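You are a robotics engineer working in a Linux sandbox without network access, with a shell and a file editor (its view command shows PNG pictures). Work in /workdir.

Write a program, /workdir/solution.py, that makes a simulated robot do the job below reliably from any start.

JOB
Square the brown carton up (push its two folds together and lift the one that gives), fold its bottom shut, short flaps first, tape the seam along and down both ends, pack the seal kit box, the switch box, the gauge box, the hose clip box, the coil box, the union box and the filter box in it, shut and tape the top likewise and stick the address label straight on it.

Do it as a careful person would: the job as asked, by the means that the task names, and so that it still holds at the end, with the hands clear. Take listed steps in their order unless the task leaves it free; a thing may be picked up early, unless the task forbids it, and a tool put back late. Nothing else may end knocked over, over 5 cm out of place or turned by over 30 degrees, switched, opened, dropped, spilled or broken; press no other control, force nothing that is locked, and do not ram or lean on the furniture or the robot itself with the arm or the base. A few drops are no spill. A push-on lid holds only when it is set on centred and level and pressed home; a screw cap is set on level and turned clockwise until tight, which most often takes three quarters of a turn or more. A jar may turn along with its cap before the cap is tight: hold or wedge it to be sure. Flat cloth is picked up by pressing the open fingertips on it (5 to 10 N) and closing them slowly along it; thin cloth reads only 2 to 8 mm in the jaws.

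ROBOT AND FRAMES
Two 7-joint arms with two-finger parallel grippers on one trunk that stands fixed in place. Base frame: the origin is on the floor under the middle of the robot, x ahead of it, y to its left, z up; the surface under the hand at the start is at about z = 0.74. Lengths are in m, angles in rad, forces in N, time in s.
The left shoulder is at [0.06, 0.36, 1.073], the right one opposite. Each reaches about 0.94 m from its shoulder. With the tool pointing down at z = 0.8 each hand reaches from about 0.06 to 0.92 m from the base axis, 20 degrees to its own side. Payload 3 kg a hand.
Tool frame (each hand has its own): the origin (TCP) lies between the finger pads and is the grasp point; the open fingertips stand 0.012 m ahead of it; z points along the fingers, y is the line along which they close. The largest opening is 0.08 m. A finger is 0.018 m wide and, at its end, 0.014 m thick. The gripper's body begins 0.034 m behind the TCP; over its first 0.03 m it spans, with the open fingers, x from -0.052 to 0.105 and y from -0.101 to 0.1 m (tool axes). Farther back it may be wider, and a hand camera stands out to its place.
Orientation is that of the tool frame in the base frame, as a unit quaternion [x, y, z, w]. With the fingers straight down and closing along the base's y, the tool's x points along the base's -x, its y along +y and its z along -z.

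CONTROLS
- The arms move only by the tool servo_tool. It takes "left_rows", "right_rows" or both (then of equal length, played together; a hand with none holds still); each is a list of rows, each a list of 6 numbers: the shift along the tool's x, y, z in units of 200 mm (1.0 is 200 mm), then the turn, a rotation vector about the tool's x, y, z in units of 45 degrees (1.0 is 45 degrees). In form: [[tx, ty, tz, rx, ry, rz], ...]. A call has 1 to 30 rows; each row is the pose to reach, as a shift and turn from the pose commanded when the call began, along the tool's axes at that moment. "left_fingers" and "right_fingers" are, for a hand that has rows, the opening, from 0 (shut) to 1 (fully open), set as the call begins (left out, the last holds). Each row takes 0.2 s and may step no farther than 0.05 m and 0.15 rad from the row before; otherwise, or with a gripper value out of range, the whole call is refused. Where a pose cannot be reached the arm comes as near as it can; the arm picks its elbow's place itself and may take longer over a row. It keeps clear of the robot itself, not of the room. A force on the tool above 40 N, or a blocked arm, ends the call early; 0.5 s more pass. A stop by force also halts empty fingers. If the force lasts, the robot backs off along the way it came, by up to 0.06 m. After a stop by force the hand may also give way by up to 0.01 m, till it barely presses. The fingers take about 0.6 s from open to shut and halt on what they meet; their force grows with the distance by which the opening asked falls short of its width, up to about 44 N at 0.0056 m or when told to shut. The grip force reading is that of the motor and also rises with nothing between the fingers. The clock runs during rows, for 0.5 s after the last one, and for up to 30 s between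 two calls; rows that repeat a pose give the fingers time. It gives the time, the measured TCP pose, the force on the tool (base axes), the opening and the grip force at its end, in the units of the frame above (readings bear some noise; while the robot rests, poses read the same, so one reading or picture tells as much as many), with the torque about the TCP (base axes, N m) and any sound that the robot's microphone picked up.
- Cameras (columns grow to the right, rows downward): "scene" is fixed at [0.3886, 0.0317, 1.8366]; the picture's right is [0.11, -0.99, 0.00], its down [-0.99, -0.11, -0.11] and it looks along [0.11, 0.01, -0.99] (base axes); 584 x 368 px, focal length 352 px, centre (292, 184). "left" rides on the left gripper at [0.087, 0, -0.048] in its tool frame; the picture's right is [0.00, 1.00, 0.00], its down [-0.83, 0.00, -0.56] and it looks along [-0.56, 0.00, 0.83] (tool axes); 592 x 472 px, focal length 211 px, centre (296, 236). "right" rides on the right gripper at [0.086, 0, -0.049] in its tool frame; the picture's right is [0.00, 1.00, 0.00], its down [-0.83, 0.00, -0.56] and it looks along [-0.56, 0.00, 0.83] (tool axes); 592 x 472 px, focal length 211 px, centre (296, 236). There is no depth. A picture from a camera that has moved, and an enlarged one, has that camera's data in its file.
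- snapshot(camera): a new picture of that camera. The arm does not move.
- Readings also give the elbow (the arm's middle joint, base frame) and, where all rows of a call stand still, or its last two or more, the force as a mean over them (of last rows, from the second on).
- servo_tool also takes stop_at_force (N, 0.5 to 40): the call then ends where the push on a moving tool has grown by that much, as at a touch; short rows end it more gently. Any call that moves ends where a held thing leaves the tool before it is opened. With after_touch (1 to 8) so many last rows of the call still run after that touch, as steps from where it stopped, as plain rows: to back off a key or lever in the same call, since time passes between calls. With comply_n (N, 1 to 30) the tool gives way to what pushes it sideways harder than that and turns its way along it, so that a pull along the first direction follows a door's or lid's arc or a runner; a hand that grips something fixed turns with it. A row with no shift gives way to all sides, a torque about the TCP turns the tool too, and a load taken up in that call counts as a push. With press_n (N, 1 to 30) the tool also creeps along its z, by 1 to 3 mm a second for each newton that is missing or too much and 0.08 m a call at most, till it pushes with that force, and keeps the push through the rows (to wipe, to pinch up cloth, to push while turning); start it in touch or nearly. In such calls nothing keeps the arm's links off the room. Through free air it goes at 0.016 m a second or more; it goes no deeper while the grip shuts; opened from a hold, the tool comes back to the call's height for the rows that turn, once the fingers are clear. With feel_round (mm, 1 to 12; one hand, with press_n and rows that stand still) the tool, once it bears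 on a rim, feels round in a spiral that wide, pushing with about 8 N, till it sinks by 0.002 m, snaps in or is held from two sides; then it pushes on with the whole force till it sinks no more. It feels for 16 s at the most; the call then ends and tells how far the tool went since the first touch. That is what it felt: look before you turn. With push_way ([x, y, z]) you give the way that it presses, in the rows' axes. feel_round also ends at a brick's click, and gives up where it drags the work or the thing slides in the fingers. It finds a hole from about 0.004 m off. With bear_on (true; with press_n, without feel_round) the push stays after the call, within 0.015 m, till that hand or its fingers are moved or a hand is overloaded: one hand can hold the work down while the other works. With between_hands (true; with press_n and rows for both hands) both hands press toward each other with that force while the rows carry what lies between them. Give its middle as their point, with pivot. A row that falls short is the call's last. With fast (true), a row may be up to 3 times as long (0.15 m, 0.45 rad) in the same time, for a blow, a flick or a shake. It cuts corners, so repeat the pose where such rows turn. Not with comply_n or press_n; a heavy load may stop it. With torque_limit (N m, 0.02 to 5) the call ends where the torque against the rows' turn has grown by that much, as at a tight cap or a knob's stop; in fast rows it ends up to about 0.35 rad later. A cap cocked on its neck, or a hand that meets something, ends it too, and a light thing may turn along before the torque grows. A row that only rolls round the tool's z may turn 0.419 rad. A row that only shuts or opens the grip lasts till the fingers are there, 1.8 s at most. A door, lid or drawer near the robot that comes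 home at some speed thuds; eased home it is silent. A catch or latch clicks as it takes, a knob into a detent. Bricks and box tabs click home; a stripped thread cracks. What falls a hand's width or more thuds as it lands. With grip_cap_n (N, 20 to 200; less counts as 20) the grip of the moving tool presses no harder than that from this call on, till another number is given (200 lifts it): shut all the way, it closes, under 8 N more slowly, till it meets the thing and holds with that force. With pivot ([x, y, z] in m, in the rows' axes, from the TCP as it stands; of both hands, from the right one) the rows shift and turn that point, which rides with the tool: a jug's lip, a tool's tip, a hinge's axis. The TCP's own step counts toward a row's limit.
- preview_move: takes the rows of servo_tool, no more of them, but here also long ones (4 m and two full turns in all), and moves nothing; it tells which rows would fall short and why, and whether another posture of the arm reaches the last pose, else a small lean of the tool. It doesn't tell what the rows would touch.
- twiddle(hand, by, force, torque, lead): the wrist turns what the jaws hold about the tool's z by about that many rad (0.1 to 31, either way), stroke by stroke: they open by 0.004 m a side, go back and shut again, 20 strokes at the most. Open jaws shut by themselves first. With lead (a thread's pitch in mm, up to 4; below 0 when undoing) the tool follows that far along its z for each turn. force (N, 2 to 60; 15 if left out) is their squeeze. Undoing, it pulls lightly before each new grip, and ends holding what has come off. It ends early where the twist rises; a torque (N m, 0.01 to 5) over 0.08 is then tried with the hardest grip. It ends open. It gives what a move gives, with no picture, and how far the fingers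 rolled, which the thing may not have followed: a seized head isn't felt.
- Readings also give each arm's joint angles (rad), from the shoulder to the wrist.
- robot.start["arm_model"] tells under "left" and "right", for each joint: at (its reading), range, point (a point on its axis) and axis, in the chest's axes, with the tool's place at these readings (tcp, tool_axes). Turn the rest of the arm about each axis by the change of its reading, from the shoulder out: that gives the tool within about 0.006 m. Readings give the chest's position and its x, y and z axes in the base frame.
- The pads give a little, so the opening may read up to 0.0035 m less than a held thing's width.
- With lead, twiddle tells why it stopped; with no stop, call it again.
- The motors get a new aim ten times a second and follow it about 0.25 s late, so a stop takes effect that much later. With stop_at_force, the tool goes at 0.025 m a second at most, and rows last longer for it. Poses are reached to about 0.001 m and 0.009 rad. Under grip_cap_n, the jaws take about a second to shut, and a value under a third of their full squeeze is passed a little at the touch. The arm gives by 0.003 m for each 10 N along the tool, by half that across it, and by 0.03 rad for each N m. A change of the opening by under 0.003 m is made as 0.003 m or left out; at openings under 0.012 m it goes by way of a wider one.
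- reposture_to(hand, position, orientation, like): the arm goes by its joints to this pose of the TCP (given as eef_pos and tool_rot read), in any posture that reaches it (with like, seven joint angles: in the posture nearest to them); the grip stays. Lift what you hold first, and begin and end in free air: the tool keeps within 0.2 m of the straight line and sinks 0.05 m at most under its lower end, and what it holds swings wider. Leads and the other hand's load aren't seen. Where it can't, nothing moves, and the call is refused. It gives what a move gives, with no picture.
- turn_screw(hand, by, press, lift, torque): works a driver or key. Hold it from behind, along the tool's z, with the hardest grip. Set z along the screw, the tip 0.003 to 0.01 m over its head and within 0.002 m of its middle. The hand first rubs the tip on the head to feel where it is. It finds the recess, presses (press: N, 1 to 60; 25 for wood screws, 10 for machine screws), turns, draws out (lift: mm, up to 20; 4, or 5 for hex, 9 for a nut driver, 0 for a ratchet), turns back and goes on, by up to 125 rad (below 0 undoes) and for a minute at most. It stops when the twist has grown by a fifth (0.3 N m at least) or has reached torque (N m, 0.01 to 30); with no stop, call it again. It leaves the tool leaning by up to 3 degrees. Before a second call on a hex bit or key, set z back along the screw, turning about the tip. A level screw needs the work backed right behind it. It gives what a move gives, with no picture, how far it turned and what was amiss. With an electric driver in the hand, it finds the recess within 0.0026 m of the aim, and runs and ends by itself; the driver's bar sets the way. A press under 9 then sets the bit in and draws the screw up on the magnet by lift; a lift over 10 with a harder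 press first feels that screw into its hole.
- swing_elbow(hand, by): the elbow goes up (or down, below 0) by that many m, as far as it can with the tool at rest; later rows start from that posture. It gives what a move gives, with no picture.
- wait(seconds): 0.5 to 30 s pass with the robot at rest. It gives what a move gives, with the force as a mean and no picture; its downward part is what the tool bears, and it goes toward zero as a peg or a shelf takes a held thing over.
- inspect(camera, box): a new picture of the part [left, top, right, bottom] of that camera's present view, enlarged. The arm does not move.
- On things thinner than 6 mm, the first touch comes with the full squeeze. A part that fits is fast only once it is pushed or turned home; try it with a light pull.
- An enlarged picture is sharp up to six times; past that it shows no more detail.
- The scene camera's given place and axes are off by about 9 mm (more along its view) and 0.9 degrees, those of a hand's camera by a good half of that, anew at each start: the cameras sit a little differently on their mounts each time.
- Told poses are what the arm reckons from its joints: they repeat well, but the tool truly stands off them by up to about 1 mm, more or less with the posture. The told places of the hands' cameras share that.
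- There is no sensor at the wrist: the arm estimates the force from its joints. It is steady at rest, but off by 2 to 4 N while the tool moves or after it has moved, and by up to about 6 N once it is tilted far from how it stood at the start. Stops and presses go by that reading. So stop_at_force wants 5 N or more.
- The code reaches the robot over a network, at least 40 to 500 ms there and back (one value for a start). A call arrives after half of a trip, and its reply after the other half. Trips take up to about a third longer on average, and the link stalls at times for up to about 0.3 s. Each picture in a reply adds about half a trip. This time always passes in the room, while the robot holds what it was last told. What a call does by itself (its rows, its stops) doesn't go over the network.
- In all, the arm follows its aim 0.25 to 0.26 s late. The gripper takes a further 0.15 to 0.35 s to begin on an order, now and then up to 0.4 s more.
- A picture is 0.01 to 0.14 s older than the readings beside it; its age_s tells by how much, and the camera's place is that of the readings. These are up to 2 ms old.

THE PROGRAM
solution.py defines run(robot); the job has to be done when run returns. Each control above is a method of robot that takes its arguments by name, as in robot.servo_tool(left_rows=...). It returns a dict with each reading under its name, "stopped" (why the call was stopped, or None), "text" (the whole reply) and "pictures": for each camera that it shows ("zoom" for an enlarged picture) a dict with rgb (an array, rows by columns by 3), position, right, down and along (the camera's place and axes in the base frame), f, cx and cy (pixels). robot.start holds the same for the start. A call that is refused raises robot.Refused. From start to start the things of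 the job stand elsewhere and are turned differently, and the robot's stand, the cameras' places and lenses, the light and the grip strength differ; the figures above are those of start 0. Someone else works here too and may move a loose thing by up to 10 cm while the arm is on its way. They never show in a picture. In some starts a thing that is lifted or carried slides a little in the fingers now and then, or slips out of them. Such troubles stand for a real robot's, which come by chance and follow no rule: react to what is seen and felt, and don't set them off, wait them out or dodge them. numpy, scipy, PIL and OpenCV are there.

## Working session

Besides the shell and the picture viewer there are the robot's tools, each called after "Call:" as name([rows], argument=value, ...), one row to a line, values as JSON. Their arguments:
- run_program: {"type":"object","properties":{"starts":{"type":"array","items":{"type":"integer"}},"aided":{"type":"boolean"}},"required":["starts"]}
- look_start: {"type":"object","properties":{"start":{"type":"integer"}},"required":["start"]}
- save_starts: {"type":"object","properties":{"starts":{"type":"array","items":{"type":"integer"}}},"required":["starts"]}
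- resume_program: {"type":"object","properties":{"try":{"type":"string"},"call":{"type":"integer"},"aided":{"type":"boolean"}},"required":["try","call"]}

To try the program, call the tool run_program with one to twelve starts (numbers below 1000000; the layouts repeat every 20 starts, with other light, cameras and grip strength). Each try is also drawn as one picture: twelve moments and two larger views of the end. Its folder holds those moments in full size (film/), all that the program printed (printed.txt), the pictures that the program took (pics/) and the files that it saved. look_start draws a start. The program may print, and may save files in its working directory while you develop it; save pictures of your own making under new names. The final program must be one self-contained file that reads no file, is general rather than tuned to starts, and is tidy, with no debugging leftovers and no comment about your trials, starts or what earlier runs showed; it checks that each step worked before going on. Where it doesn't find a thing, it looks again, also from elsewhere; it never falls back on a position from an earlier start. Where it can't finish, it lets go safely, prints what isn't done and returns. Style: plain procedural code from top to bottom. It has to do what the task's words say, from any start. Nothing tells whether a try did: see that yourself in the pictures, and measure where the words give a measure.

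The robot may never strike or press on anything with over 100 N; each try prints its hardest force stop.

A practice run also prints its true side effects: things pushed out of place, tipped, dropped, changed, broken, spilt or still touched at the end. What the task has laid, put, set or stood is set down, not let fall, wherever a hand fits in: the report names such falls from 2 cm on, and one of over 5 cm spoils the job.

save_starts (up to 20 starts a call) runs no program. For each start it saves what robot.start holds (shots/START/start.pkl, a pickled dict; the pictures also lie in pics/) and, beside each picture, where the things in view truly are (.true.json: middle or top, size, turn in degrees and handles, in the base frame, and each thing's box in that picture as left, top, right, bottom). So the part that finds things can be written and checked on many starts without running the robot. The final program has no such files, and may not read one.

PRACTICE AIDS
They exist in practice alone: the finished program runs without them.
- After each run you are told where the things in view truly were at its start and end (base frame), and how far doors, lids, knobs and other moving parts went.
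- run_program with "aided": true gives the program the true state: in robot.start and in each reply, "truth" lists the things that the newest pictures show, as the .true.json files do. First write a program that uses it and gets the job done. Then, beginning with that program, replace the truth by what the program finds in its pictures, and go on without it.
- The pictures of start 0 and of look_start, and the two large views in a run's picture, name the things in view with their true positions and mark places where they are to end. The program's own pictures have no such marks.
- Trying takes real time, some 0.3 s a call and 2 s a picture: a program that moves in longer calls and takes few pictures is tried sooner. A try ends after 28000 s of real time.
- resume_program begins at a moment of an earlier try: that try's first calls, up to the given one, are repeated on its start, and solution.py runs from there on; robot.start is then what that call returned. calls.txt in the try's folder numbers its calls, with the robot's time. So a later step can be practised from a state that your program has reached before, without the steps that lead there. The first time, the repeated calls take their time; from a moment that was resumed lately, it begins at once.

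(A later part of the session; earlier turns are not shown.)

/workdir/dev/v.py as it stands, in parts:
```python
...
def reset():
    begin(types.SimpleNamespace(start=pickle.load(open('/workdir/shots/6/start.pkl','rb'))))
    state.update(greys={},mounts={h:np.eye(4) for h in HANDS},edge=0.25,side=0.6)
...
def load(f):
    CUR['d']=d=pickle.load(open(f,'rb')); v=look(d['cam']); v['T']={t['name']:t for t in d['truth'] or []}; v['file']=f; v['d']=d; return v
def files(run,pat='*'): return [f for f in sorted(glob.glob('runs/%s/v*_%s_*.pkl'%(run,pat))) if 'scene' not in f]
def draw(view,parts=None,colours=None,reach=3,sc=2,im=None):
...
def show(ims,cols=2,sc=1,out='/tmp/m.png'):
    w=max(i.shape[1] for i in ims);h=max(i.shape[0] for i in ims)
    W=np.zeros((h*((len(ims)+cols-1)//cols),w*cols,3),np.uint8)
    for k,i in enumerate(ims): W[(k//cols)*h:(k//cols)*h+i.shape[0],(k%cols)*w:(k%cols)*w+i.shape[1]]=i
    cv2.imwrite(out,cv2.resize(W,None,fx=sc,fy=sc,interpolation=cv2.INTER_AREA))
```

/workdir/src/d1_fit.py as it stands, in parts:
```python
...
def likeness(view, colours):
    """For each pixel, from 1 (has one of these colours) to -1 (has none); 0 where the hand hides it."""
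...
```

Call:
run_program(starts=[20,22,23,27,29,30,32,34,37,39], aided=true)

```text
start 20: the program crashed; ended at 35 s after 24 calls; force stops 0; side effects: none; picture: runs/070_start20/film.png
truly, at the start (base frame, m): brown carton middle [0.652, -0.065, 0.742], turned -94.0 degrees; seal kit box middle [0.443, 0.169, 0.752], turned -18.0 degrees; brown carton inside top [0.607, -0.062, 0.828], turned -94.0 degrees; switch box middle [0.538, 0.248, 0.754], turned -83.0 degrees; gauge box middle [0.777, 0.175, 0.758], turned -63.0 degrees; hose clip box middle [0.668, 0.28, 0.755], turned 91.0 degrees; coil box middle [0.683, 0.135, 0.76], turned -132.0 degrees; union box middle [0.581, 0.135, 0.753], turned 176.0 degrees; filter box middle [0.459, 0.08, 0.759], turned -101.0 degrees; address label middle [0.816, -0.339, 0.815], turned -92.0 degrees; brown carton back bottom flap middle [0.547, -0.228, 0.752], turned to 0.0 degrees (shut 90.0, open 0.0); brown carton back wall middle [0.64, -0.234, 0.752], turned to 178.0 degrees (shut 90.0, open 0.0); brown carton front bottom flap middle [0.558, -0.058, 0.742], turned to 0.0 degrees (shut 90.0, open 0.0); brown carton left bottom flap middle [0.565, -0.023, 0.749], turned to 0.0 degrees (shut 90.0, open 0.0); brown carton left wall middle [0.654, -0.03, 0.749], turned to 2.0 degrees (shut 90.0, open 0.0); brown carton back top flap middle [0.734, -0.241, 0.752], turned to 0.0 degrees (shut 90.0, open 0.0)
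truly, at the end (base frame, m): brown carton middle [0.652, -0.065, 0.742], turned -94.0 degrees; seal kit box middle [0.443, 0.169, 0.752], turned -18.0 degrees; brown carton inside top [0.607, -0.062, 0.828], turned -94.0 degrees; switch box middle [0.538, 0.248, 0.754], turned -83.0 degrees; gauge box middle [0.777, 0.175, 0.758], turned -63.0 degrees; hose clip box middle [0.668, 0.28, 0.755], turned 91.0 degrees; coil box middle [0.683, 0.135, 0.76], turned -132.0 degrees; union box middle [0.581, 0.135, 0.753], turned 176.0 degrees; filter box middle [0.459, 0.08, 0.759], turned -101.0 degrees; address label middle [0.816, -0.339, 0.815], turned -92.0 degrees; leaflet middle [0.947, 0.08, 0.873], turned -95.0 degrees
truly, parts that move: brown carton back bottom flap turns from 90 (shut) to 0 (open) degrees: 0 at the start, 0 to 0 on the way, 0 at the end; brown carton back wall turns from 90 (shut) to 0 (open) degrees: 178 at the start, 178 to 178 on the way, 178 at the end; brown carton front bottom flap turns from 90 (shut) to 0 (open) degrees: 0 at the start, 0 to 0 on the way, 0 at the end; brown carton left bottom flap turns from 90 (shut) to 0 (open) degrees: 0 at the start, 0 to 0 on the way, 0 at the end; brown carton left wall turns from 90 (shut) to 0 (open) degrees: 2 at the start, 2 to 2 on the way, 2 at the end; brown carton back top flap turns from 90 (shut) to 0 (open) degrees: 0 at the start, 0 to 0 on the way, 0 at the end; brown carton front top flap turns from 90 (shut) to 0 (open) degrees: 0 at the start, 0 to 0 on the way, 0 at the end; brown carton left top flap turns from 90 (shut) to 0 (open) degrees: 0 at the start, 0 to 0 on the way, 0 at the end
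table 0.36400000000000016 0.5480000000000009 0.8560000000000005 missing []
Traceback (most recent call last):
  File "solution.py", line 1404, in run
    try: _run(robot)
         ~~~~^^^^^^^
  File "solution.py", line 1341, in run
    stage()
    ~~~~~^^
  File "solution.py", line 1422, in _collect
    grasp = best_grasp(name, box, box_grasps(name, box), [])
  File "solution.py", line 1103, in best_grasp
    room = clearance(np.vstack([carry(raised(grasp, height), hand_points(gap)) for height in (0, 0.05)]), blocks)
  File "solution.py", line 314, in clearance
    return min((np.abs(carry(back, points)) - half).max(axis=1).min() for back, half in blocks)
ValueError: min() iterable argument is empty

start 22: the program crashed; ended at 36 s after 22 calls; force stops 0; side effects: none; picture: runs/070_start22/film.png
truly, at the start (base frame, m): brown carton middle [0.61, -0.165, 0.742], turned -90.0 degrees; seal kit box middle [0.75, 0.207, 0.752], turned 98.0 degrees; brown carton inside top [0.565, -0.165, 0.828], turned -90.0 degrees; switch box middle [0.662, 0.228, 0.754], turned 31.0 degrees; gauge box middle [0.791, 0.05, 0.758], turned -62.0 degrees; hose clip box middle [0.628, 0.133, 0.755], turned -119.0 degrees; coil box middle [0.621, 0.024, 0.76], turned 15.0 degrees; union box middle [0.802, -0.033, 0.753], turned -156.0 degrees; filter box middle [0.555, 0.226, 0.759], turned -21.0 degrees; address label middle [0.84, -0.45, 0.815], turned -90.0 degrees; brown carton back bottom flap middle [0.516, -0.335, 0.752], turned to 0.0 degrees (shut 90.0, open 0.0); brown carton front bottom flap middle [0.516, -0.165, 0.742], turned to 0.0 degrees (shut 90.0, open 0.0); brown carton left bottom flap middle [0.52, -0.13, 0.749], turned to 0.0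 degrees (shut 90.0, open 0.0); brown carton right bottom flap middle [0.52, -0.37, 0.745], turned to -0.0 degrees (shut 90.0, open 0.0); brown carton back wall middle [0.61, -0.335, 0.752], turned to 178.0 degrees (shut 90.0, open 0.0); brown carton left wall middle [0.61, -0.13, 0.749], turned to 2.0 degrees (shut 90.0, open 0.0)
truly, at the end (base frame, m): brown carton middle [0.61, -0.165, 0.742], turned -90.0 degrees; seal kit box middle [0.75, 0.207, 0.752], turned 98.0 degrees; brown carton inside top [0.565, -0.165, 0.828], turned -90.0 degrees; switch box middle [0.662, 0.228, 0.754], turned 31.0 degrees; gauge box middle [0.791, 0.05, 0.758], turned -62.0 degrees; hose clip box middle [0.628, 0.133, 0.755], turned -119.0 degrees; coil box middle [0.621, 0.024, 0.76], turned 15.0 degrees; union box middle [0.802, -0.033, 0.753], turned -156.0 degrees; filter box middle [0.555, 0.226, 0.759], turned -21.0 degrees; address label middle [0.84, -0.45, 0.815], turned -90.0 degrees
truly, parts that move: brown carton back bottom flap turns from 90 (shut) to 0 (open) degrees: 0 at the start, 0 to 0 on the way, 0 at the end; brown carton front bottom flap turns from 90 (shut) to 0 (open) degrees: 0 at the start, 0 to 0 on the way, 0 at the end; brown carton left bottom flap turns from 90 (shut) to 0 (open) degrees: 0 at the start, 0 to 0 on the way, 0 at the end; brown carton right bottom flap turns from 90 (shut) to 0 (open) degrees: -0 at the start, -0 to -0 on the way, -0 at the end; brown carton back wall turns from 90 (shut) to 0 (open) degrees: 178 at the start, 178 to 178 on the way, 178 at the end; brown carton left wall turns from 90 (shut) to 0 (open) degrees: 2 at the start, 2 to 2 on the way, 2 at the end; brown carton right wall turns from 90 (shut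) to 0 (open) degrees: 2 at the start, 2 to 2 on the way, 2 at the end; brown carton left top flap turns from 90 (shut) to 0 (open) degrees: 0 at the start, 0 to 0 on the way, 0 at the end
table 0.4120000000000002 0.44800000000000084 0.8760000000000006 missing []
Traceback (most recent call last):
  File "solution.py", line 1404, in run
    try: _run(robot)
         ~~~~^^^^^^^
  File "solution.py", line 1341, in run
    stage()
    ~~~~~^^
  File "solution.py", line 1422, in _collect
    grasp = best_grasp(name, box, box_grasps(name, box), [])
  File "solution.py", line 1103, in best_grasp
    room = clearance(np.vstack([carry(raised(grasp, height), hand_points(gap)) for height in (0, 0.05)]), blocks)
  File "solution.py", line 314, in clearance
    return min((np.abs(carry(back, points)) - half).max(axis=1).min() for back, half in blocks)
ValueError: min() iterable argument is empty

start 23: the program ran to its end; ended at 7 s after 5 calls; force stops 0; side effects: none; picture: runs/070_start23/film.png
truly, at the start (base frame, m): brown carton middle [0.5, -0.174, 0.742], turned -75.0 degrees; seal kit box middle [0.415, 0.274, 0.752], turned -107.0 degrees; brown carton inside top [0.457, -0.185, 0.828], turned -75.0 degrees; switch box middle [0.432, 0.058, 0.754], turned -55.0 degrees; gauge box middle [0.643, 0.316, 0.758], turned -11.0 degrees; hose clip box middle [0.456, 0.167, 0.755], turned 72.0 degrees; coil box middle [0.549, 0.216, 0.76], turned 95.0 degrees; union box middle [0.622, 0.15, 0.753], turned 87.0 degrees; filter box middle [0.56, 0.132, 0.759], turned 83.0 degrees; address label middle [0.778, -0.44, 0.815], turned -74.0 degrees; brown carton back wall middle [0.544, -0.338, 0.752], turned to 178.0 degrees (shut 90.0, open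 0.0); brown carton back bottom flap middle [0.453, -0.362, 0.752], turned to 0.0 degrees (shut 90.0, open 0.0); brown carton back top flap middle [0.635, -0.314, 0.752], turned to 0.0 degrees (shut 90.0, open 0.0); brown carton front bottom flap middle [0.41, -0.198, 0.742], turned to 0.0 degrees (shut 90.0, open 0.0); brown carton left wall middle [0.491, -0.14, 0.749], turned to 2.0 degrees (shut 90.0, open 0.0); brown carton left bottom flap middle [0.404, -0.163, 0.749], turned to 0.0 degrees (shut 90.0, open 0.0)
truly, at the end (base frame, m): brown carton middle [0.5, -0.174, 0.742], turned -75.0 degrees; seal kit box middle [0.415, 0.274, 0.752], turned -107.0 degrees; brown carton inside top [0.457, -0.185, 0.828], turned -75.0 degrees; switch box middle [0.432, 0.058, 0.754], turned -55.0 degrees; gauge box middle [0.643, 0.316, 0.758], turned -11.0 degrees; hose clip box middle [0.456, 0.167, 0.755], turned 72.0 degrees; coil box middle [0.549, 0.216, 0.76], turned 95.0 degrees; union box middle [0.622, 0.15, 0.753], turned 87.0 degrees; filter box middle [0.56, 0.132, 0.759], turned 83.0 degrees; address label middle [0.778, -0.44, 0.815], turned -74.0 degrees; brown carton back bottom flap middle [0.453, -0.362, 0.752], turned to 0.0 degrees (shut 90.0, open 0.0)
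truly, parts that move: brown carton back wall turns from 90 (shut) to 0 (open) degrees: 178 at the start, 178 to 178 on the way, 178 at the end; brown carton back bottom flap turns from 90 (shut) to 0 (open) degrees: 0 at the start, 0 to 0 on the way, 0 at the end; brown carton back top flap turns from 90 (shut) to 0 (open) degrees: 0 at the start, 0 to 0 on the way, 0 at the end; brown carton front bottom flap turns from 90 (shut) to 0 (open) degrees: 0 at the start, 0 to 0 on the way, 0 at the end; brown carton left wall turns from 90 (shut) to 0 (open) degrees: 2 at the start, 2 to 2 on the way, 2 at the end; brown carton left bottom flap turns from 90 (shut) to 0 (open) degrees: 0 at the start, 0 to 0 on the way, 0 at the end
      REFUSED reposture_to left [ 0.466 -0.245  1.04 ]
Stopped: the robot refused a move (it found no way there; nothing moved). Not done: collect.
== end: call 4 t=5

start 27: the program crashed; ended at 40 s after 24 calls; force stops 0; side effects: none; picture: runs/070_start27/film.png
truly, at the start (base frame, m): brown carton middle [0.61, 0.035, 0.742], turned -90.0 degrees; seal kit box middle [0.517, 0.361, 0.752], turned 54.0 degrees; brown carton inside top [0.565, 0.035, 0.828], turned -90.0 degrees; switch box middle [0.808, 0.252, 0.754], turned 173.0 degrees; gauge box middle [0.794, 0.349, 0.758], turned 11.0 degrees; hose clip box middle [0.794, 0.027, 0.755], turned -22.0 degrees; coil box middle [0.695, 0.207, 0.76], turned -157.0 degrees; union box middle [0.68, 0.434, 0.753], turned 171.0 degrees; filter box middle [0.552, 0.209, 0.759], turned -67.0 degrees; address label middle [0.84, -0.25, 0.815], turned -90.0 degrees; brown carton back bottom flap middle [0.516, -0.135, 0.752], turned to 0.0 degrees (shut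 90.0, open 0.0); brown carton front bottom flap middle [0.516, 0.035, 0.742], turned to 0.0 degrees (shut 90.0, open 0.0); brown carton right bottom flap middle [0.52, -0.17, 0.745], turned to -0.0 degrees (shut 90.0, open 0.0); brown carton left bottom flap middle [0.52, 0.07, 0.749], turned to 0.0 degrees (shut 90.0, open 0.0); brown carton back wall middle [0.61, -0.135, 0.752], turned to 178.0 degrees (shut 90.0, open 0.0); brown carton left wall middle [0.61, 0.07, 0.749], turned to 2.0 degrees (shut 90.0, open 0.0)
truly, at the end (base frame, m): brown carton middle [0.61, 0.035, 0.742], turned -90.0 degrees; seal kit box middle [0.517, 0.361, 0.752], turned 54.0 degrees; brown carton inside top [0.565, 0.035, 0.828], turned -90.0 degrees; switch box middle [0.808, 0.252, 0.754], turned 173.0 degrees; gauge box middle [0.794, 0.349, 0.758], turned 11.0 degrees; hose clip box middle [0.794, 0.027, 0.755], turned -22.0 degrees; coil box middle [0.695, 0.207, 0.76], turned -157.0 degrees; union box middle [0.68, 0.434, 0.753], turned 171.0 degrees; filter box middle [0.552, 0.209, 0.759], turned -67.0 degrees; address label middle [0.84, -0.25, 0.815], turned -90.0 degrees
truly, parts that move: brown carton back bottom flap turns from 90 (shut) to 0 (open) degrees: 0 at the start, 0 to 0 on the way, 0 at the end; brown carton front bottom flap turns from 90 (shut) to 0 (open) degrees: 0 at the start, 0 to 0 on the way, 0 at the end; brown carton right bottom flap turns from 90 (shut) to 0 (open) degrees: -0 at the start, -0 to -0 on the way, -0 at the end; brown carton left bottom flap turns from 90 (shut) to 0 (open) degrees: 0 at the start, 0 to 0 on the way, 0 at the end; brown carton back wall turns from 90 (shut) to 0 (open) degrees: 178 at the start, 178 to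 178 on the way, 178 at the end; brown carton left wall turns from 90 (shut) to 0 (open) degrees: 2 at the start, 2 to 2 on the way, 2 at the end; brown carton back top flap turns from 90 (shut) to 0 (open) degrees: 0 at the start, 0 to 0 on the way, 0 at the end; brown carton front top flap turns from 90 (shut) to 0 (open) degrees: 0 at the start, 0 to 0 on the way, 0 at the end
table 0.4120000000000002 0.648000000000001 0.8760000000000006 missing []
Traceback (most recent call last):
  File "solution.py", line 1404, in run
    try: _run(robot)
         ~~~~^^^^^^^
  File "solution.py", line 1341, in run
    stage()
    ~~~~~^^
  File "solution.py", line 1422, in _collect
    grasp = best_grasp(name, box, box_grasps(name, box), [])
  File "solution.py", line 1103, in best_grasp
    room = clearance(np.vstack([carry(raised(grasp, height), hand_points(gap)) for height in (0, 0.05)]), blocks)
  File "solution.py", line 314, in clearance
    return min((np.abs(carry(back, points)) - half).max(axis=1).min() for back, half in blocks)
ValueError: min() iterable argument is empty

start 29: the program crashed; ended at 38 s after 24 calls; force stops 0; side effects: none; picture: runs/070_start29/film.png
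truly, at the start (base frame, m): brown carton middle [0.557, -0.121, 0.742], turned -101.0 degrees; seal kit box middle [0.653, 0.191, 0.752], turned 39.0 degrees; brown carton inside top [0.513, -0.112, 0.828], turned -101.0 degrees; switch box middle [0.478, 0.104, 0.754], turned 164.0 degrees; gauge box middle [0.766, 0.203, 0.758], turned 38.0 degrees; hose clip box middle [0.727, 0.046, 0.755], turned -37.0 degrees; coil box middle [0.704, 0.328, 0.76], turned -95.0 degrees; union box middle [0.633, 0.076, 0.753], turned 42.0 degrees; filter box middle [0.462, 0.199, 0.759], turned 154.0 degrees; address label middle [0.821, -0.401, 0.815], turned -115.0 degrees; brown carton back wall middle [0.523, -0.288, 0.752], turned to 178.0 degrees (shut 90.0, open 0.0); brown carton left wall middle [0.564, -0.087, 0.749], turned to 2.0 degrees (shut 90.0, open 0.0); brown carton front bottom flap middle [0.465, -0.103, 0.742], turned to 0.0 degrees (shut 90.0, open 0.0); brown carton back bottom flap middle [0.431, -0.269, 0.752], turned to 0.0 degrees (shut 90.0, open 0.0); brown carton left bottom flap middle [0.476, -0.069, 0.749], turned to 0.0 degrees (shut 90.0, open 0.0); brown carton front top flap middle [0.649, -0.14, 0.742], turned to 0.0 degrees (shut 90.0, open 0.0)
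truly, at the end (base frame, m): brown carton middle [0.557, -0.121, 0.742], turned -101.0 degrees; seal kit box middle [0.653, 0.191, 0.752], turned 39.0 degrees; brown carton inside top [0.513, -0.112, 0.828], turned -101.0 degrees; switch box middle [0.478, 0.104, 0.754], turned 164.0 degrees; gauge box middle [0.766, 0.203, 0.758], turned 38.0 degrees; hose clip box middle [0.727, 0.046, 0.755], turned -37.0 degrees; coil box middle [0.704, 0.328, 0.76], turned -95.0 degrees; union box middle [0.633, 0.076, 0.753], turned 42.0 degrees; filter box middle [0.462, 0.199, 0.759], turned 154.0 degrees; address label middle [0.821, -0.401, 0.815], turned -115.0 degrees; brown carton back bottom flap middle [0.431, -0.269, 0.752], turned to 0.0 degrees (shut 90.0, open 0.0)
truly, parts that move: brown carton back wall turns from 90 (shut) to 0 (open) degrees: 178 at the start, 178 to 178 on the way, 178 at the end; brown carton left wall turns from 90 (shut) to 0 (open) degrees: 2 at the start, 2 to 2 on the way, 2 at the end; brown carton front bottom flap turns from 90 (shut) to 0 (open) degrees: 0 at the start, 0 to 0 on the way, 0 at the end; brown carton back bottom flap turns from 90 (shut) to 0 (open) degrees: 0 at the start, 0 to 0 on the way, 0 at the end; brown carton left bottom flap turns from 90 (shut) to 0 (open) degrees: 0 at the start, 0 to 0 on the way, 0 at the end; brown carton front top flap turns from 90 (shut) to 0 (open) degrees: 0 at the start, 0 to 0 on the way, 0 at the end; brown carton back top flap turns from 90 (shut) to 0 (open) degrees: 0 at the start, 0 to 0 on the way, 0 at the end; brown carton right bottom flap turns from 90 (shut) to 0 (open) degrees: -0 at the start, -0 to -0 on the way, -0 at the end
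table 0.36400000000000016 0.4960000000000009 0.8600000000000005 missing []
Traceback (most recent call last):
  File "solution.py", line 1404, in run
    try: _run(robot)
         ~~~~^^^^^^^
  File "solution.py", line 1341, in run
    stage()
    ~~~~~^^
  File "solution.py", line 1422, in _collect
    grasp = best_grasp(name, box, box_grasps(name, box), [])
  File "solution.py", line 1103, in best_grasp
    room = clearance(np.vstack([carry(raised(grasp, height), hand_points(gap)) for height in (0, 0.05)]), blocks)
  File "solution.py", line 314, in clearance
    return min((np.abs(carry(back, points)) - half).max(axis=1).min() for back, half in blocks)
ValueError: min() iterable argument is empty

start 30: the program crashed; ended at 34 s after 24 calls; force stops 0; side effects: none; picture: runs/070_start30/film.png
truly, at the start (base frame, m): brown carton middle [0.4, -0.126, 0.742], turned -70.0 degrees; seal kit box middle [0.504, 0.106, 0.752], turned 100.0 degrees; brown carton inside top [0.358, -0.141, 0.828], turned -70.0 degrees; switch box middle [0.549, 0.255, 0.754], turned 35.0 degrees; gauge box middle [0.379, 0.094, 0.758], turned -170.0 degrees; hose clip box middle [0.609, -0.038, 0.755], turned -54.0 degrees; coil box middle [0.645, 0.188, 0.76], turned -86.0 degrees; union box middle [0.596, 0.089, 0.753], turned 96.0 degrees; filter box middle [0.395, 0.205, 0.759], turned -151.0 degrees; address label middle [0.798, -0.361, 0.815], turned -125.0 degrees; brown carton back top flap middle [0.546, -0.253, 0.752], turned to 0.0 degrees (shut 90.0, open 0.0); brown carton back wall middle [0.458, -0.285, 0.752], turned to 178.0 degrees (shut 90.0, open 0.0); brown carton front top flap middle [0.488, -0.093, 0.742], turned to 0.0 degrees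 (shut 90.0, open 0.0); brown carton back bottom flap middle [0.37, -0.317, 0.752], turned to 0.0 degrees (shut 90.0, open 0.0); brown carton left top flap middle [0.472, -0.062, 0.749], turned to 0.0 degrees (shut 90.0, open 0.0); brown carton left wall middle [0.387, -0.093, 0.749], turned to 2.0 degrees (shut 90.0, open 0.0)
truly, at the end (base frame, m): brown carton middle [0.4, -0.126, 0.742], turned -70.0 degrees; seal kit box middle [0.504, 0.106, 0.752], turned 100.0 degrees; brown carton inside top [0.358, -0.141, 0.828], turned -70.0 degrees; switch box middle [0.549, 0.255, 0.754], turned 35.0 degrees; gauge box middle [0.379, 0.094, 0.758], turned -170.0 degrees; hose clip box middle [0.609, -0.038, 0.755], turned -54.0 degrees; coil box middle [0.645, 0.188, 0.76], turned -86.0 degrees; union box middle [0.596, 0.089, 0.753], turned 96.0 degrees; filter box middle [0.395, 0.205, 0.759], turned -151.0 degrees; address label middle [0.798, -0.361, 0.815], turned -125.0 degrees; leaflet middle [0.822, 0.022, 0.873], turned -92.0 degrees; brown carton back bottom flap middle [0.37, -0.317, 0.752], turned to 0.0 degrees (shut 90.0, open 0.0)
truly, parts that move: brown carton back top flap turns from 90 (shut) to 0 (open) degrees: 0 at the start, 0 to 0 on the way, 0 at the end; brown carton back wall turns from 90 (shut) to 0 (open) degrees: 178 at the start, 178 to 178 on the way, 178 at the end; brown carton front top flap turns from 90 (shut) to 0 (open) degrees: 0 at the start, 0 to 0 on the way, 0 at the end; brown carton back bottom flap turns from 90 (shut) to 0 (open) degrees: 0 at the start, 0 to 0 on the way, 0 at the end; brown carton left top flap turns from 90 (shut) to 0 (open) degrees: 0 at the start, 0 to 0 on the way, 0 at the end; brown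 carton left wall turns from 90 (shut) to 0 (open) degrees: 2 at the start, 2 to 2 on the way, 2 at the end; brown carton left bottom flap turns from 90 (shut) to 0 (open) degrees: 0 at the start, 0 to 0 on the way, 0 at the end; brown carton front bottom flap turns from 90 (shut) to 0 (open) degrees: 0 at the start, 0 to 0 on the way, 0 at the end
table 0.2720000000000001 0.47200000000000086 0.7280000000000004 missing ['gauge box', 'label']
Traceback (most recent call last):
  File "solution.py", line 1404, in run
    try: _run(robot)
         ~~~~^^^^^^^
  File "solution.py", line 1341, in run
    stage()
    ~~~~~^^
  File "solution.py", line 1422, in _collect
    grasp = best_grasp(name, box, box_grasps(name, box), [])
  File "solution.py", line 1103, in best_grasp
    room = clearance(np.vstack([carry(raised(grasp, height), hand_points(gap)) for height in (0, 0.05)]), blocks)
  File "solution.py", line 314, in clearance
    return min((np.abs(carry(back, points)) - half).max(axis=1).min() for back, half in blocks)
ValueError: min() iterable argument is empty

start 32: the program crashed; ended at 42 s after 22 calls; force stops 0; side effects: none; picture: runs/070_start32/film.png
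truly, at the start (base frame, m): brown carton middle [0.673, -0.098, 0.742], turned -83.0 degrees; seal kit box middle [0.482, 0.257, 0.752], turned -90.0 degrees; brown carton inside top [0.629, -0.103, 0.828], turned -83.0 degrees; switch box middle [0.578, 0.32, 0.754], turned -121.0 degrees; gauge box middle [0.542, 0.139, 0.758], turned -127.0 degrees; hose clip box middle [0.675, 0.122, 0.755], turned 163.0 degrees; coil box middle [0.675, 0.215, 0.76], turned 165.0 degrees; union box middle [0.771, 0.207, 0.753], turned 114.0 degrees; filter box middle [0.673, 0.291, 0.759], turned 1.0 degrees; address label middle [0.909, -0.309, 0.815], turned -98.0 degrees; brown carton front bottom flap middle [0.58, -0.109, 0.742], turned to 0.0 degrees (shut 90.0, open 0.0); brown carton back bottom flap middle [0.6, -0.278, 0.752], turned to 0.0 degrees (shut 90.0, open 0.0); brown carton left bottom flap middle [0.579, -0.074, 0.749], turned to 0.0 degrees (shut 90.0, open 0.0); brown carton back wall middle [0.693, -0.267, 0.752], turned to 178.0 degrees (shut 90.0, open 0.0); brown carton left wall middle [0.669, -0.063, 0.749], turned to 2.0 degrees (shut 90.0, open 0.0); leaflet middle [0.973, 0.107, 0.873], turned -89.0 degrees
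truly, at the end (base frame, m): brown carton middle [0.673, -0.098, 0.742], turned -83.0 degrees; seal kit box middle [0.482, 0.257, 0.752], turned -90.0 degrees; brown carton inside top [0.629, -0.103, 0.828], turned -83.0 degrees; switch box middle [0.578, 0.32, 0.754], turned -121.0 degrees; gauge box middle [0.542, 0.139, 0.758], turned -127.0 degrees; hose clip box middle [0.675, 0.122, 0.755], turned 163.0 degrees; coil box middle [0.675, 0.215, 0.76], turned 165.0 degrees; union box middle [0.771, 0.207, 0.753], turned 114.0 degrees; filter box middle [0.673, 0.291, 0.759], turned 1.0 degrees; address label middle [0.909, -0.309, 0.815], turned -98.0 degrees; leaflet middle [0.973, 0.107, 0.873], turned -89.0 degrees
truly, parts that move: brown carton front bottom flap turns from 90 (shut) to 0 (open) degrees: 0 at the start, 0 to 0 on the way, 0 at the end; brown carton back bottom flap turns from 90 (shut) to 0 (open) degrees: 0 at the start, 0 to 0 on the way, 0 at the end; brown carton left bottom flap turns from 90 (shut) to 0 (open) degrees: 0 at the start, 0 to 0 on the way, 0 at the end; brown carton back wall turns from 90 (shut) to 0 (open) degrees: 178 at the start, 178 to 178 on the way, 178 at the end; brown carton left wall turns from 90 (shut) to 0 (open) degrees: 2 at the start, 2 to 2 on the way, 2 at the end; brown carton left top flap turns from 90 (shut) to 0 (open) degrees: 0 at the start, 0 to 0 on the way, 0 at the end; brown carton front top flap turns from 90 (shut) to 0 (open) degrees: 0 at the start, 0 to 0 on the way, 0 at the end; brown carton back top flap turns from 90 (shut) to 0 (open) degrees: 0 at the start, 0 to 0 on the way, 0 at the end
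table 0.4120000000000002 0.5480000000000009 0.8800000000000006 missing ['label']
Traceback (most recent call last):
  File "solution.py", line 1404, in run
    try: _run(robot)
         ~~~~^^^^^^^
  File "solution.py", line 1341, in run
    stage()
    ~~~~~^^
  File "solution.py", line 1422, in _collect
    grasp = best_grasp(name, box, box_grasps(name, box), [])
  File "solution.py", line 1103, in best_grasp
    room = clearance(np.vstack([carry(raised(grasp, height), hand_points(gap)) for height in (0, 0.05)]), blocks)
  File "solution.py", line 314, in clearance
    return min((np.abs(carry(back, points)) - half).max(axis=1).min() for back, half in blocks)
ValueError: min() iterable argument is empty

start 34: the program crashed; ended at 32 s after 24 calls; force stops 0; side effects: none; picture: runs/070_start34/film.png
truly, at the start (base frame, m): brown carton middle [0.553, 0.011, 0.742], turned -91.0 degrees; seal kit box middle [0.536, 0.5, 0.752], turned 119.0 degrees; brown carton inside top [0.509, 0.011, 0.828], turned -91.0 degrees; switch box middle [0.55, 0.246, 0.754], turned -59.0 degrees; gauge box middle [0.778, 0.226, 0.758], turned -169.0 degrees; hose clip box middle [0.443, 0.237, 0.755], turned 67.0 degrees; coil box middle [0.663, 0.438, 0.76], turned 40.0 degrees; union box middle [0.764, 0.391, 0.753], turned 114.0 degrees; filter box middle [0.545, 0.393, 0.759], turned 160.0 degrees; address label middle [0.914, -0.21, 0.815], turned -103.0 degrees; brown carton back bottom flap middle [0.458, -0.158, 0.752], turned to 0.0 degrees (shut 90.0, open 0.0); brown carton back wall middle [0.552, -0.159, 0.752], turned to 178.0 degrees (shut 90.0, open 0.0); brown carton right bottom flap middle [0.462, -0.193, 0.745], turned to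 -0.0 degrees (shut 90.0, open 0.0); brown carton right wall middle [0.552, -0.194, 0.745], turned to 2.0 degrees (shut 90.0, open 0.0); brown carton back top flap middle [0.646, -0.16, 0.752], turned to 0.0 degrees (shut 90.0, open 0.0); brown carton front bottom flap middle [0.46, 0.012, 0.742], turned to 0.0 degrees (shut 90.0, open 0.0)
truly, at the end (base frame, m): brown carton middle [0.553, 0.011, 0.742], turned -91.0 degrees; seal kit box middle [0.536, 0.5, 0.752], turned 119.0 degrees; brown carton inside top [0.509, 0.011, 0.828], turned -91.0 degrees; switch box middle [0.55, 0.246, 0.754], turned -59.0 degrees; gauge box middle [0.778, 0.226, 0.758], turned -169.0 degrees; hose clip box middle [0.443, 0.237, 0.755], turned 67.0 degrees; coil box middle [0.663, 0.438, 0.76], turned 40.0 degrees; union box middle [0.764, 0.391, 0.753], turned 114.0 degrees; filter box middle [0.545, 0.393, 0.759], turned 160.0 degrees; address label middle [0.914, -0.21, 0.815], turned -103.0 degrees
truly, parts that move: brown carton back bottom flap turns from 90 (shut) to 0 (open) degrees: 0 at the start, 0 to 0 on the way, 0 at the end; brown carton back wall turns from 90 (shut) to 0 (open) degrees: 178 at the start, 178 to 178 on the way, 178 at the end; brown carton right bottom flap turns from 90 (shut) to 0 (open) degrees: -0 at the start, -0 to -0 on the way, -0 at the end; brown carton right wall turns from 90 (shut) to 0 (open) degrees: 2 at the start, 2 to 2 on the way, 2 at the end; brown carton back top flap turns from 90 (shut) to 0 (open) degrees: 0 at the start, 0 to 0 on the way, 0 at the end; brown carton front bottom flap turns from 90 (shut) to 0 (open) degrees: 0 at the start, 0 to 0 on the way, 0 at the end; brown carton right top flap turns from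 90 (shut) to 0 (open) degrees: -0 at the start, -0 to -0 on the way, -0 at the end; brown carton left bottom flap turns from 90 (shut) to 0 (open) degrees: 0 at the start, 0 to 0 on the way, 0 at the end
table 0.36400000000000016 0.644000000000001 0.8440000000000005 missing ['label']
Traceback (most recent call last):
  File "solution.py", line 1404, in run
    try: _run(robot)
         ~~~~^^^^^^^
  File "solution.py", line 1341, in run
    stage()
    ~~~~~^^
  File "solution.py", line 1422, in _collect
    grasp = best_grasp(name, box, box_grasps(name, box), [])
  File "solution.py", line 1103, in best_grasp
    room = clearance(np.vstack([carry(raised(grasp, height), hand_points(gap)) for height in (0, 0.05)]), blocks)
  File "solution.py", line 314, in clearance
    return min((np.abs(carry(back, points)) - half).max(axis=1).min() for back, half in blocks)
ValueError: min() iterable argument is empty

start 37: the program crashed; ended at 37 s after 24 calls; force stops 0; side effects: none; picture: runs/070_start37/film.png
truly, at the start (base frame, m): brown carton middle [0.61, 0.035, 0.742], turned -90.0 degrees; seal kit box middle [0.71, 0.217, 0.752], turned 53.0 degrees; brown carton inside top [0.565, 0.035, 0.828], turned -90.0 degrees; switch box middle [0.473, 0.342, 0.754], turned -73.0 degrees; gauge box middle [0.821, 0.351, 0.758], turned 105.0 degrees; hose clip box middle [0.666, 0.408, 0.755], turned -175.0 degrees; coil box middle [0.516, 0.426, 0.76], turned -20.0 degrees; union box middle [0.806, 0.107, 0.753], turned 50.0 degrees; filter box middle [0.621, 0.223, 0.759], turned -148.0 degrees; address label middle [0.84, -0.25, 0.815], turned -90.0 degrees; brown carton back top flap middle [0.704, -0.135, 0.752], turned to 0.0 degrees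 (shut 90.0, open 0.0); brown carton back wall middle [0.61, -0.135, 0.752], turned to 178.0 degrees (shut 90.0, open 0.0); brown carton back bottom flap middle [0.516, -0.135, 0.752], turned to 0.0 degrees (shut 90.0, open 0.0); brown carton front top flap middle [0.704, 0.035, 0.742], turned to 0.0 degrees (shut 90.0, open 0.0); brown carton left top flap middle [0.7, 0.07, 0.749], turned to 0.0 degrees (shut 90.0, open 0.0); brown carton left wall middle [0.61, 0.07, 0.749], turned to 2.0 degrees (shut 90.0, open 0.0)
truly, at the end (base frame, m): brown carton middle [0.61, 0.035, 0.742], turned -90.0 degrees; seal kit box middle [0.71, 0.217, 0.752], turned 53.0 degrees; brown carton inside top [0.565, 0.035, 0.828], turned -90.0 degrees; switch box middle [0.473, 0.342, 0.754], turned -73.0 degrees; gauge box middle [0.821, 0.351, 0.758], turned 105.0 degrees; hose clip box middle [0.666, 0.408, 0.755], turned -175.0 degrees; coil box middle [0.516, 0.426, 0.76], turned -20.0 degrees; union box middle [0.806, 0.107, 0.753], turned 50.0 degrees; filter box middle [0.621, 0.223, 0.759], turned -148.0 degrees; address label middle [0.84, -0.25, 0.815], turned -90.0 degrees; brown carton left top flap middle [0.7, 0.07, 0.749], turned to 0.0 degrees (shut 90.0, open 0.0); leaflet middle [0.969, 0.09, 0.873], turned -90.0 degrees
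truly, parts that move: brown carton back top flap turns from 90 (shut) to 0 (open) degrees: 0 at the start, 0 to 0 on the way, 0 at the end; brown carton back wall turns from 90 (shut) to 0 (open) degrees: 178 at the start, 178 to 178 on the way, 178 at the end; brown carton back bottom flap turns from 90 (shut) to 0 (open) degrees: 0 at the start, 0 to 0 on the way, 0 at the end; brown carton front top flap turns from 90 (shut) to 0 (open) degrees: 0 at the start, 0 to 0 on the way, 0 at the end; brown carton left top flap turns from 90 (shut) to 0 (open) degrees: 0 at the start, 0 to 0 on the way, 0 at the end; brown carton left wall turns from 90 (shut) to 0 (open) degrees: 2 at the start, 2 to 2 on the way, 2 at the end; brown carton front bottom flap turns from 90 (shut) to 0 (open) degrees: 0 at the start, 0 to 0 on the way, 0 at the end; brown carton left bottom flap turns from 90 (shut) to 0 (open) degrees: 0 at the start, 0 to 0 on the way, 0 at the end
table 0.4120000000000002 0.572000000000001 0.8720000000000006 missing []
Traceback (most recent call last):
  File "solution.py", line 1404, in run
    try: _run(robot)
         ~~~~^^^^^^^
  File "solution.py", line 1341, in run
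    stage()
    ~~~~~^^
  File "solution.py", line 1422, in _collect
    grasp = best_grasp(name, box, box_grasps(name, box), [])
  File "solution.py", line 1103, in best_grasp
    room = clearance(np.vstack([carry(raised(grasp, height), hand_points(gap)) for height in (0, 0.05)]), blocks)
  File "solution.py", line 314, in clearance
    return min((np.abs(carry(back, points)) - half).max(axis=1).min() for back, half in blocks)
ValueError: min() iterable argument is empty

start 39: the program crashed; ended at 40 s after 24 calls; force stops 0; side effects: none; picture: runs/070_start39/film.png
truly, at the start (base frame, m): brown carton middle [0.56, -0.115, 0.742], turned -90.0 degrees; seal kit box middle [0.672, 0.067, 0.752], turned 10.0 degrees; brown carton inside top [0.515, -0.115, 0.828], turned -90.0 degrees; switch box middle [0.764, 0.155, 0.754], turned 130.0 degrees; gauge box middle [0.538, 0.081, 0.758], turned 50.0 degrees; hose clip box middle [0.768, -0.054, 0.755], turned 43.0 degrees; coil box middle [0.525, 0.282, 0.76], turned -58.0 degrees; union box middle [0.624, 0.231, 0.753], turned 87.0 degrees; filter box middle [0.393, 0.048, 0.759], turned -176.0 degrees; address label middle [0.79, -0.4, 0.815], turned -90.0 degrees; brown carton back wall middle [0.56, -0.285, 0.752], turned to 178.0 degrees (shut 90.0, open 0.0); brown carton back bottom flap middle [0.466, -0.285, 0.752], turned to 0.0 degrees (shut 90.0, open 0.0); brown carton right wall middle [0.56, -0.32, 0.745], turned to 2.0 degrees (shut 90.0, open 0.0); brown carton right bottom flap middle [0.47, -0.32, 0.745], turned to -0.0 degrees (shut 90.0, open 0.0); brown carton front bottom flap middle [0.466, -0.115, 0.742], turned to 0.0 degrees (shut 90.0, open 0.0);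 brown carton back top flap middle [0.654, -0.285, 0.752], turned to 0.0 degrees (shut 90.0, open 0.0)
truly, at the end (base frame, m): brown carton middle [0.56, -0.115, 0.742], turned -90.0 degrees; seal kit box middle [0.672, 0.067, 0.752], turned 10.0 degrees; brown carton inside top [0.515, -0.115, 0.828], turned -90.0 degrees; switch box middle [0.764, 0.155, 0.754], turned 130.0 degrees; gauge box middle [0.538, 0.081, 0.758], turned 50.0 degrees; hose clip box middle [0.768, -0.054, 0.755], turned 43.0 degrees; coil box middle [0.525, 0.282, 0.76], turned -58.0 degrees; union box middle [0.624, 0.231, 0.753], turned 87.0 degrees; filter box middle [0.393, 0.048, 0.759], turned -176.0 degrees; address label middle [0.79, -0.4, 0.815], turned -90.0 degrees
truly, parts that move: brown carton back wall turns from 90 (shut) to 0 (open) degrees: 178 at the start, 178 to 178 on the way, 178 at the end; brown carton back bottom flap turns from 90 (shut) to 0 (open) degrees: 0 at the start, 0 to 0 on the way, 0 at the end; brown carton right wall turns from 90 (shut) to 0 (open) degrees: 2 at the start, 2 to 2 on the way, 2 at the end; brown carton right bottom flap turns from 90 (shut) to 0 (open) degrees: -0 at the start, -0 to -0 on the way, -0 at the end; brown carton front bottom flap turns from 90 (shut) to 0 (open) degrees: 0 at the start, 0 to 0 on the way, 0 at the end; brown carton back top flap turns from 90 (shut) to 0 (open) degrees: 0 at the start, 0 to 0 on the way, 0 at the end; brown carton left bottom flap turns from 90 (shut) to 0 (open) degrees: 0 at the start, 0 to 0 on the way, 0 at the end; brown carton left wall turns from 90 (shut) to 0 (open) degrees: 2 at the start, 2 to 2 on the way, 2 at the end
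table 0.36800000000000016 0.5000000000000009 0.8240000000000005 missing ['label']
Traceback (most recent call last):
  File "solution.py", line 1404, in run
    try: _run(robot)
         ~~~~^^^^^^^
  File "solution.py", line 1341, in run
    stage()
    ~~~~~^^
  File "solution.py", line 1422, in _collect
    grasp = best_grasp(name, box, box_grasps(name, box), [])
  File "solution.py", line 1103, in best_grasp
    room = clearance(np.vstack([carry(raised(grasp, height), hand_points(gap)) for height in (0, 0.05)]), blocks)
  File "solution.py", line 314, in clearance
    return min((np.abs(carry(back, points)) - half).max(axis=1).min() for back, half in blocks)
ValueError: min() iterable argument is empty
```

```bash
cd /workdir; sed -i "s/box_grasps(name, box), \[\])/box_grasps(name, box), [block(shift(0.6, 0, TABLE - 0.5), 1, 1, 0.5)])/" dev/collect.py; ls runs/070_start30/*.pkl | xargs -n1 basename | tr '\n' ' '; cat > /tmp/a.py <<'EOF'
exec(open('/workdir/dev/v.py').read())
ims=[]
for s in (30,32,34,39):
    reset(); F=files('070_start%d'%s); V=[load(f) for f in F]
    for w in V[-3:]:
        im=draw(w,sc=1); m=likeness(w,'white')>0; im[m]=(im[m]*0.5+np.array([127,0,127])).astype(np.uint8); ims.append(im[50:370])
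show(ims,3,0.9)
EOF
python3 /tmp/a.py
```

```text
v002_overview_left.pkl v004_overview_right.pkl v006_viewsround_left.pkl v008_viewsround_left.pkl v010_viewsround_left.pkl v012_overview_left.pkl v014_viewsround_right.pkl v016_viewsround_right.pkl v018_viewsround_right.pkl v020_overview_right.pkl v021_survey_left.pkl v022_survey_right.pkl v024_viewsround_left.pkl 
```

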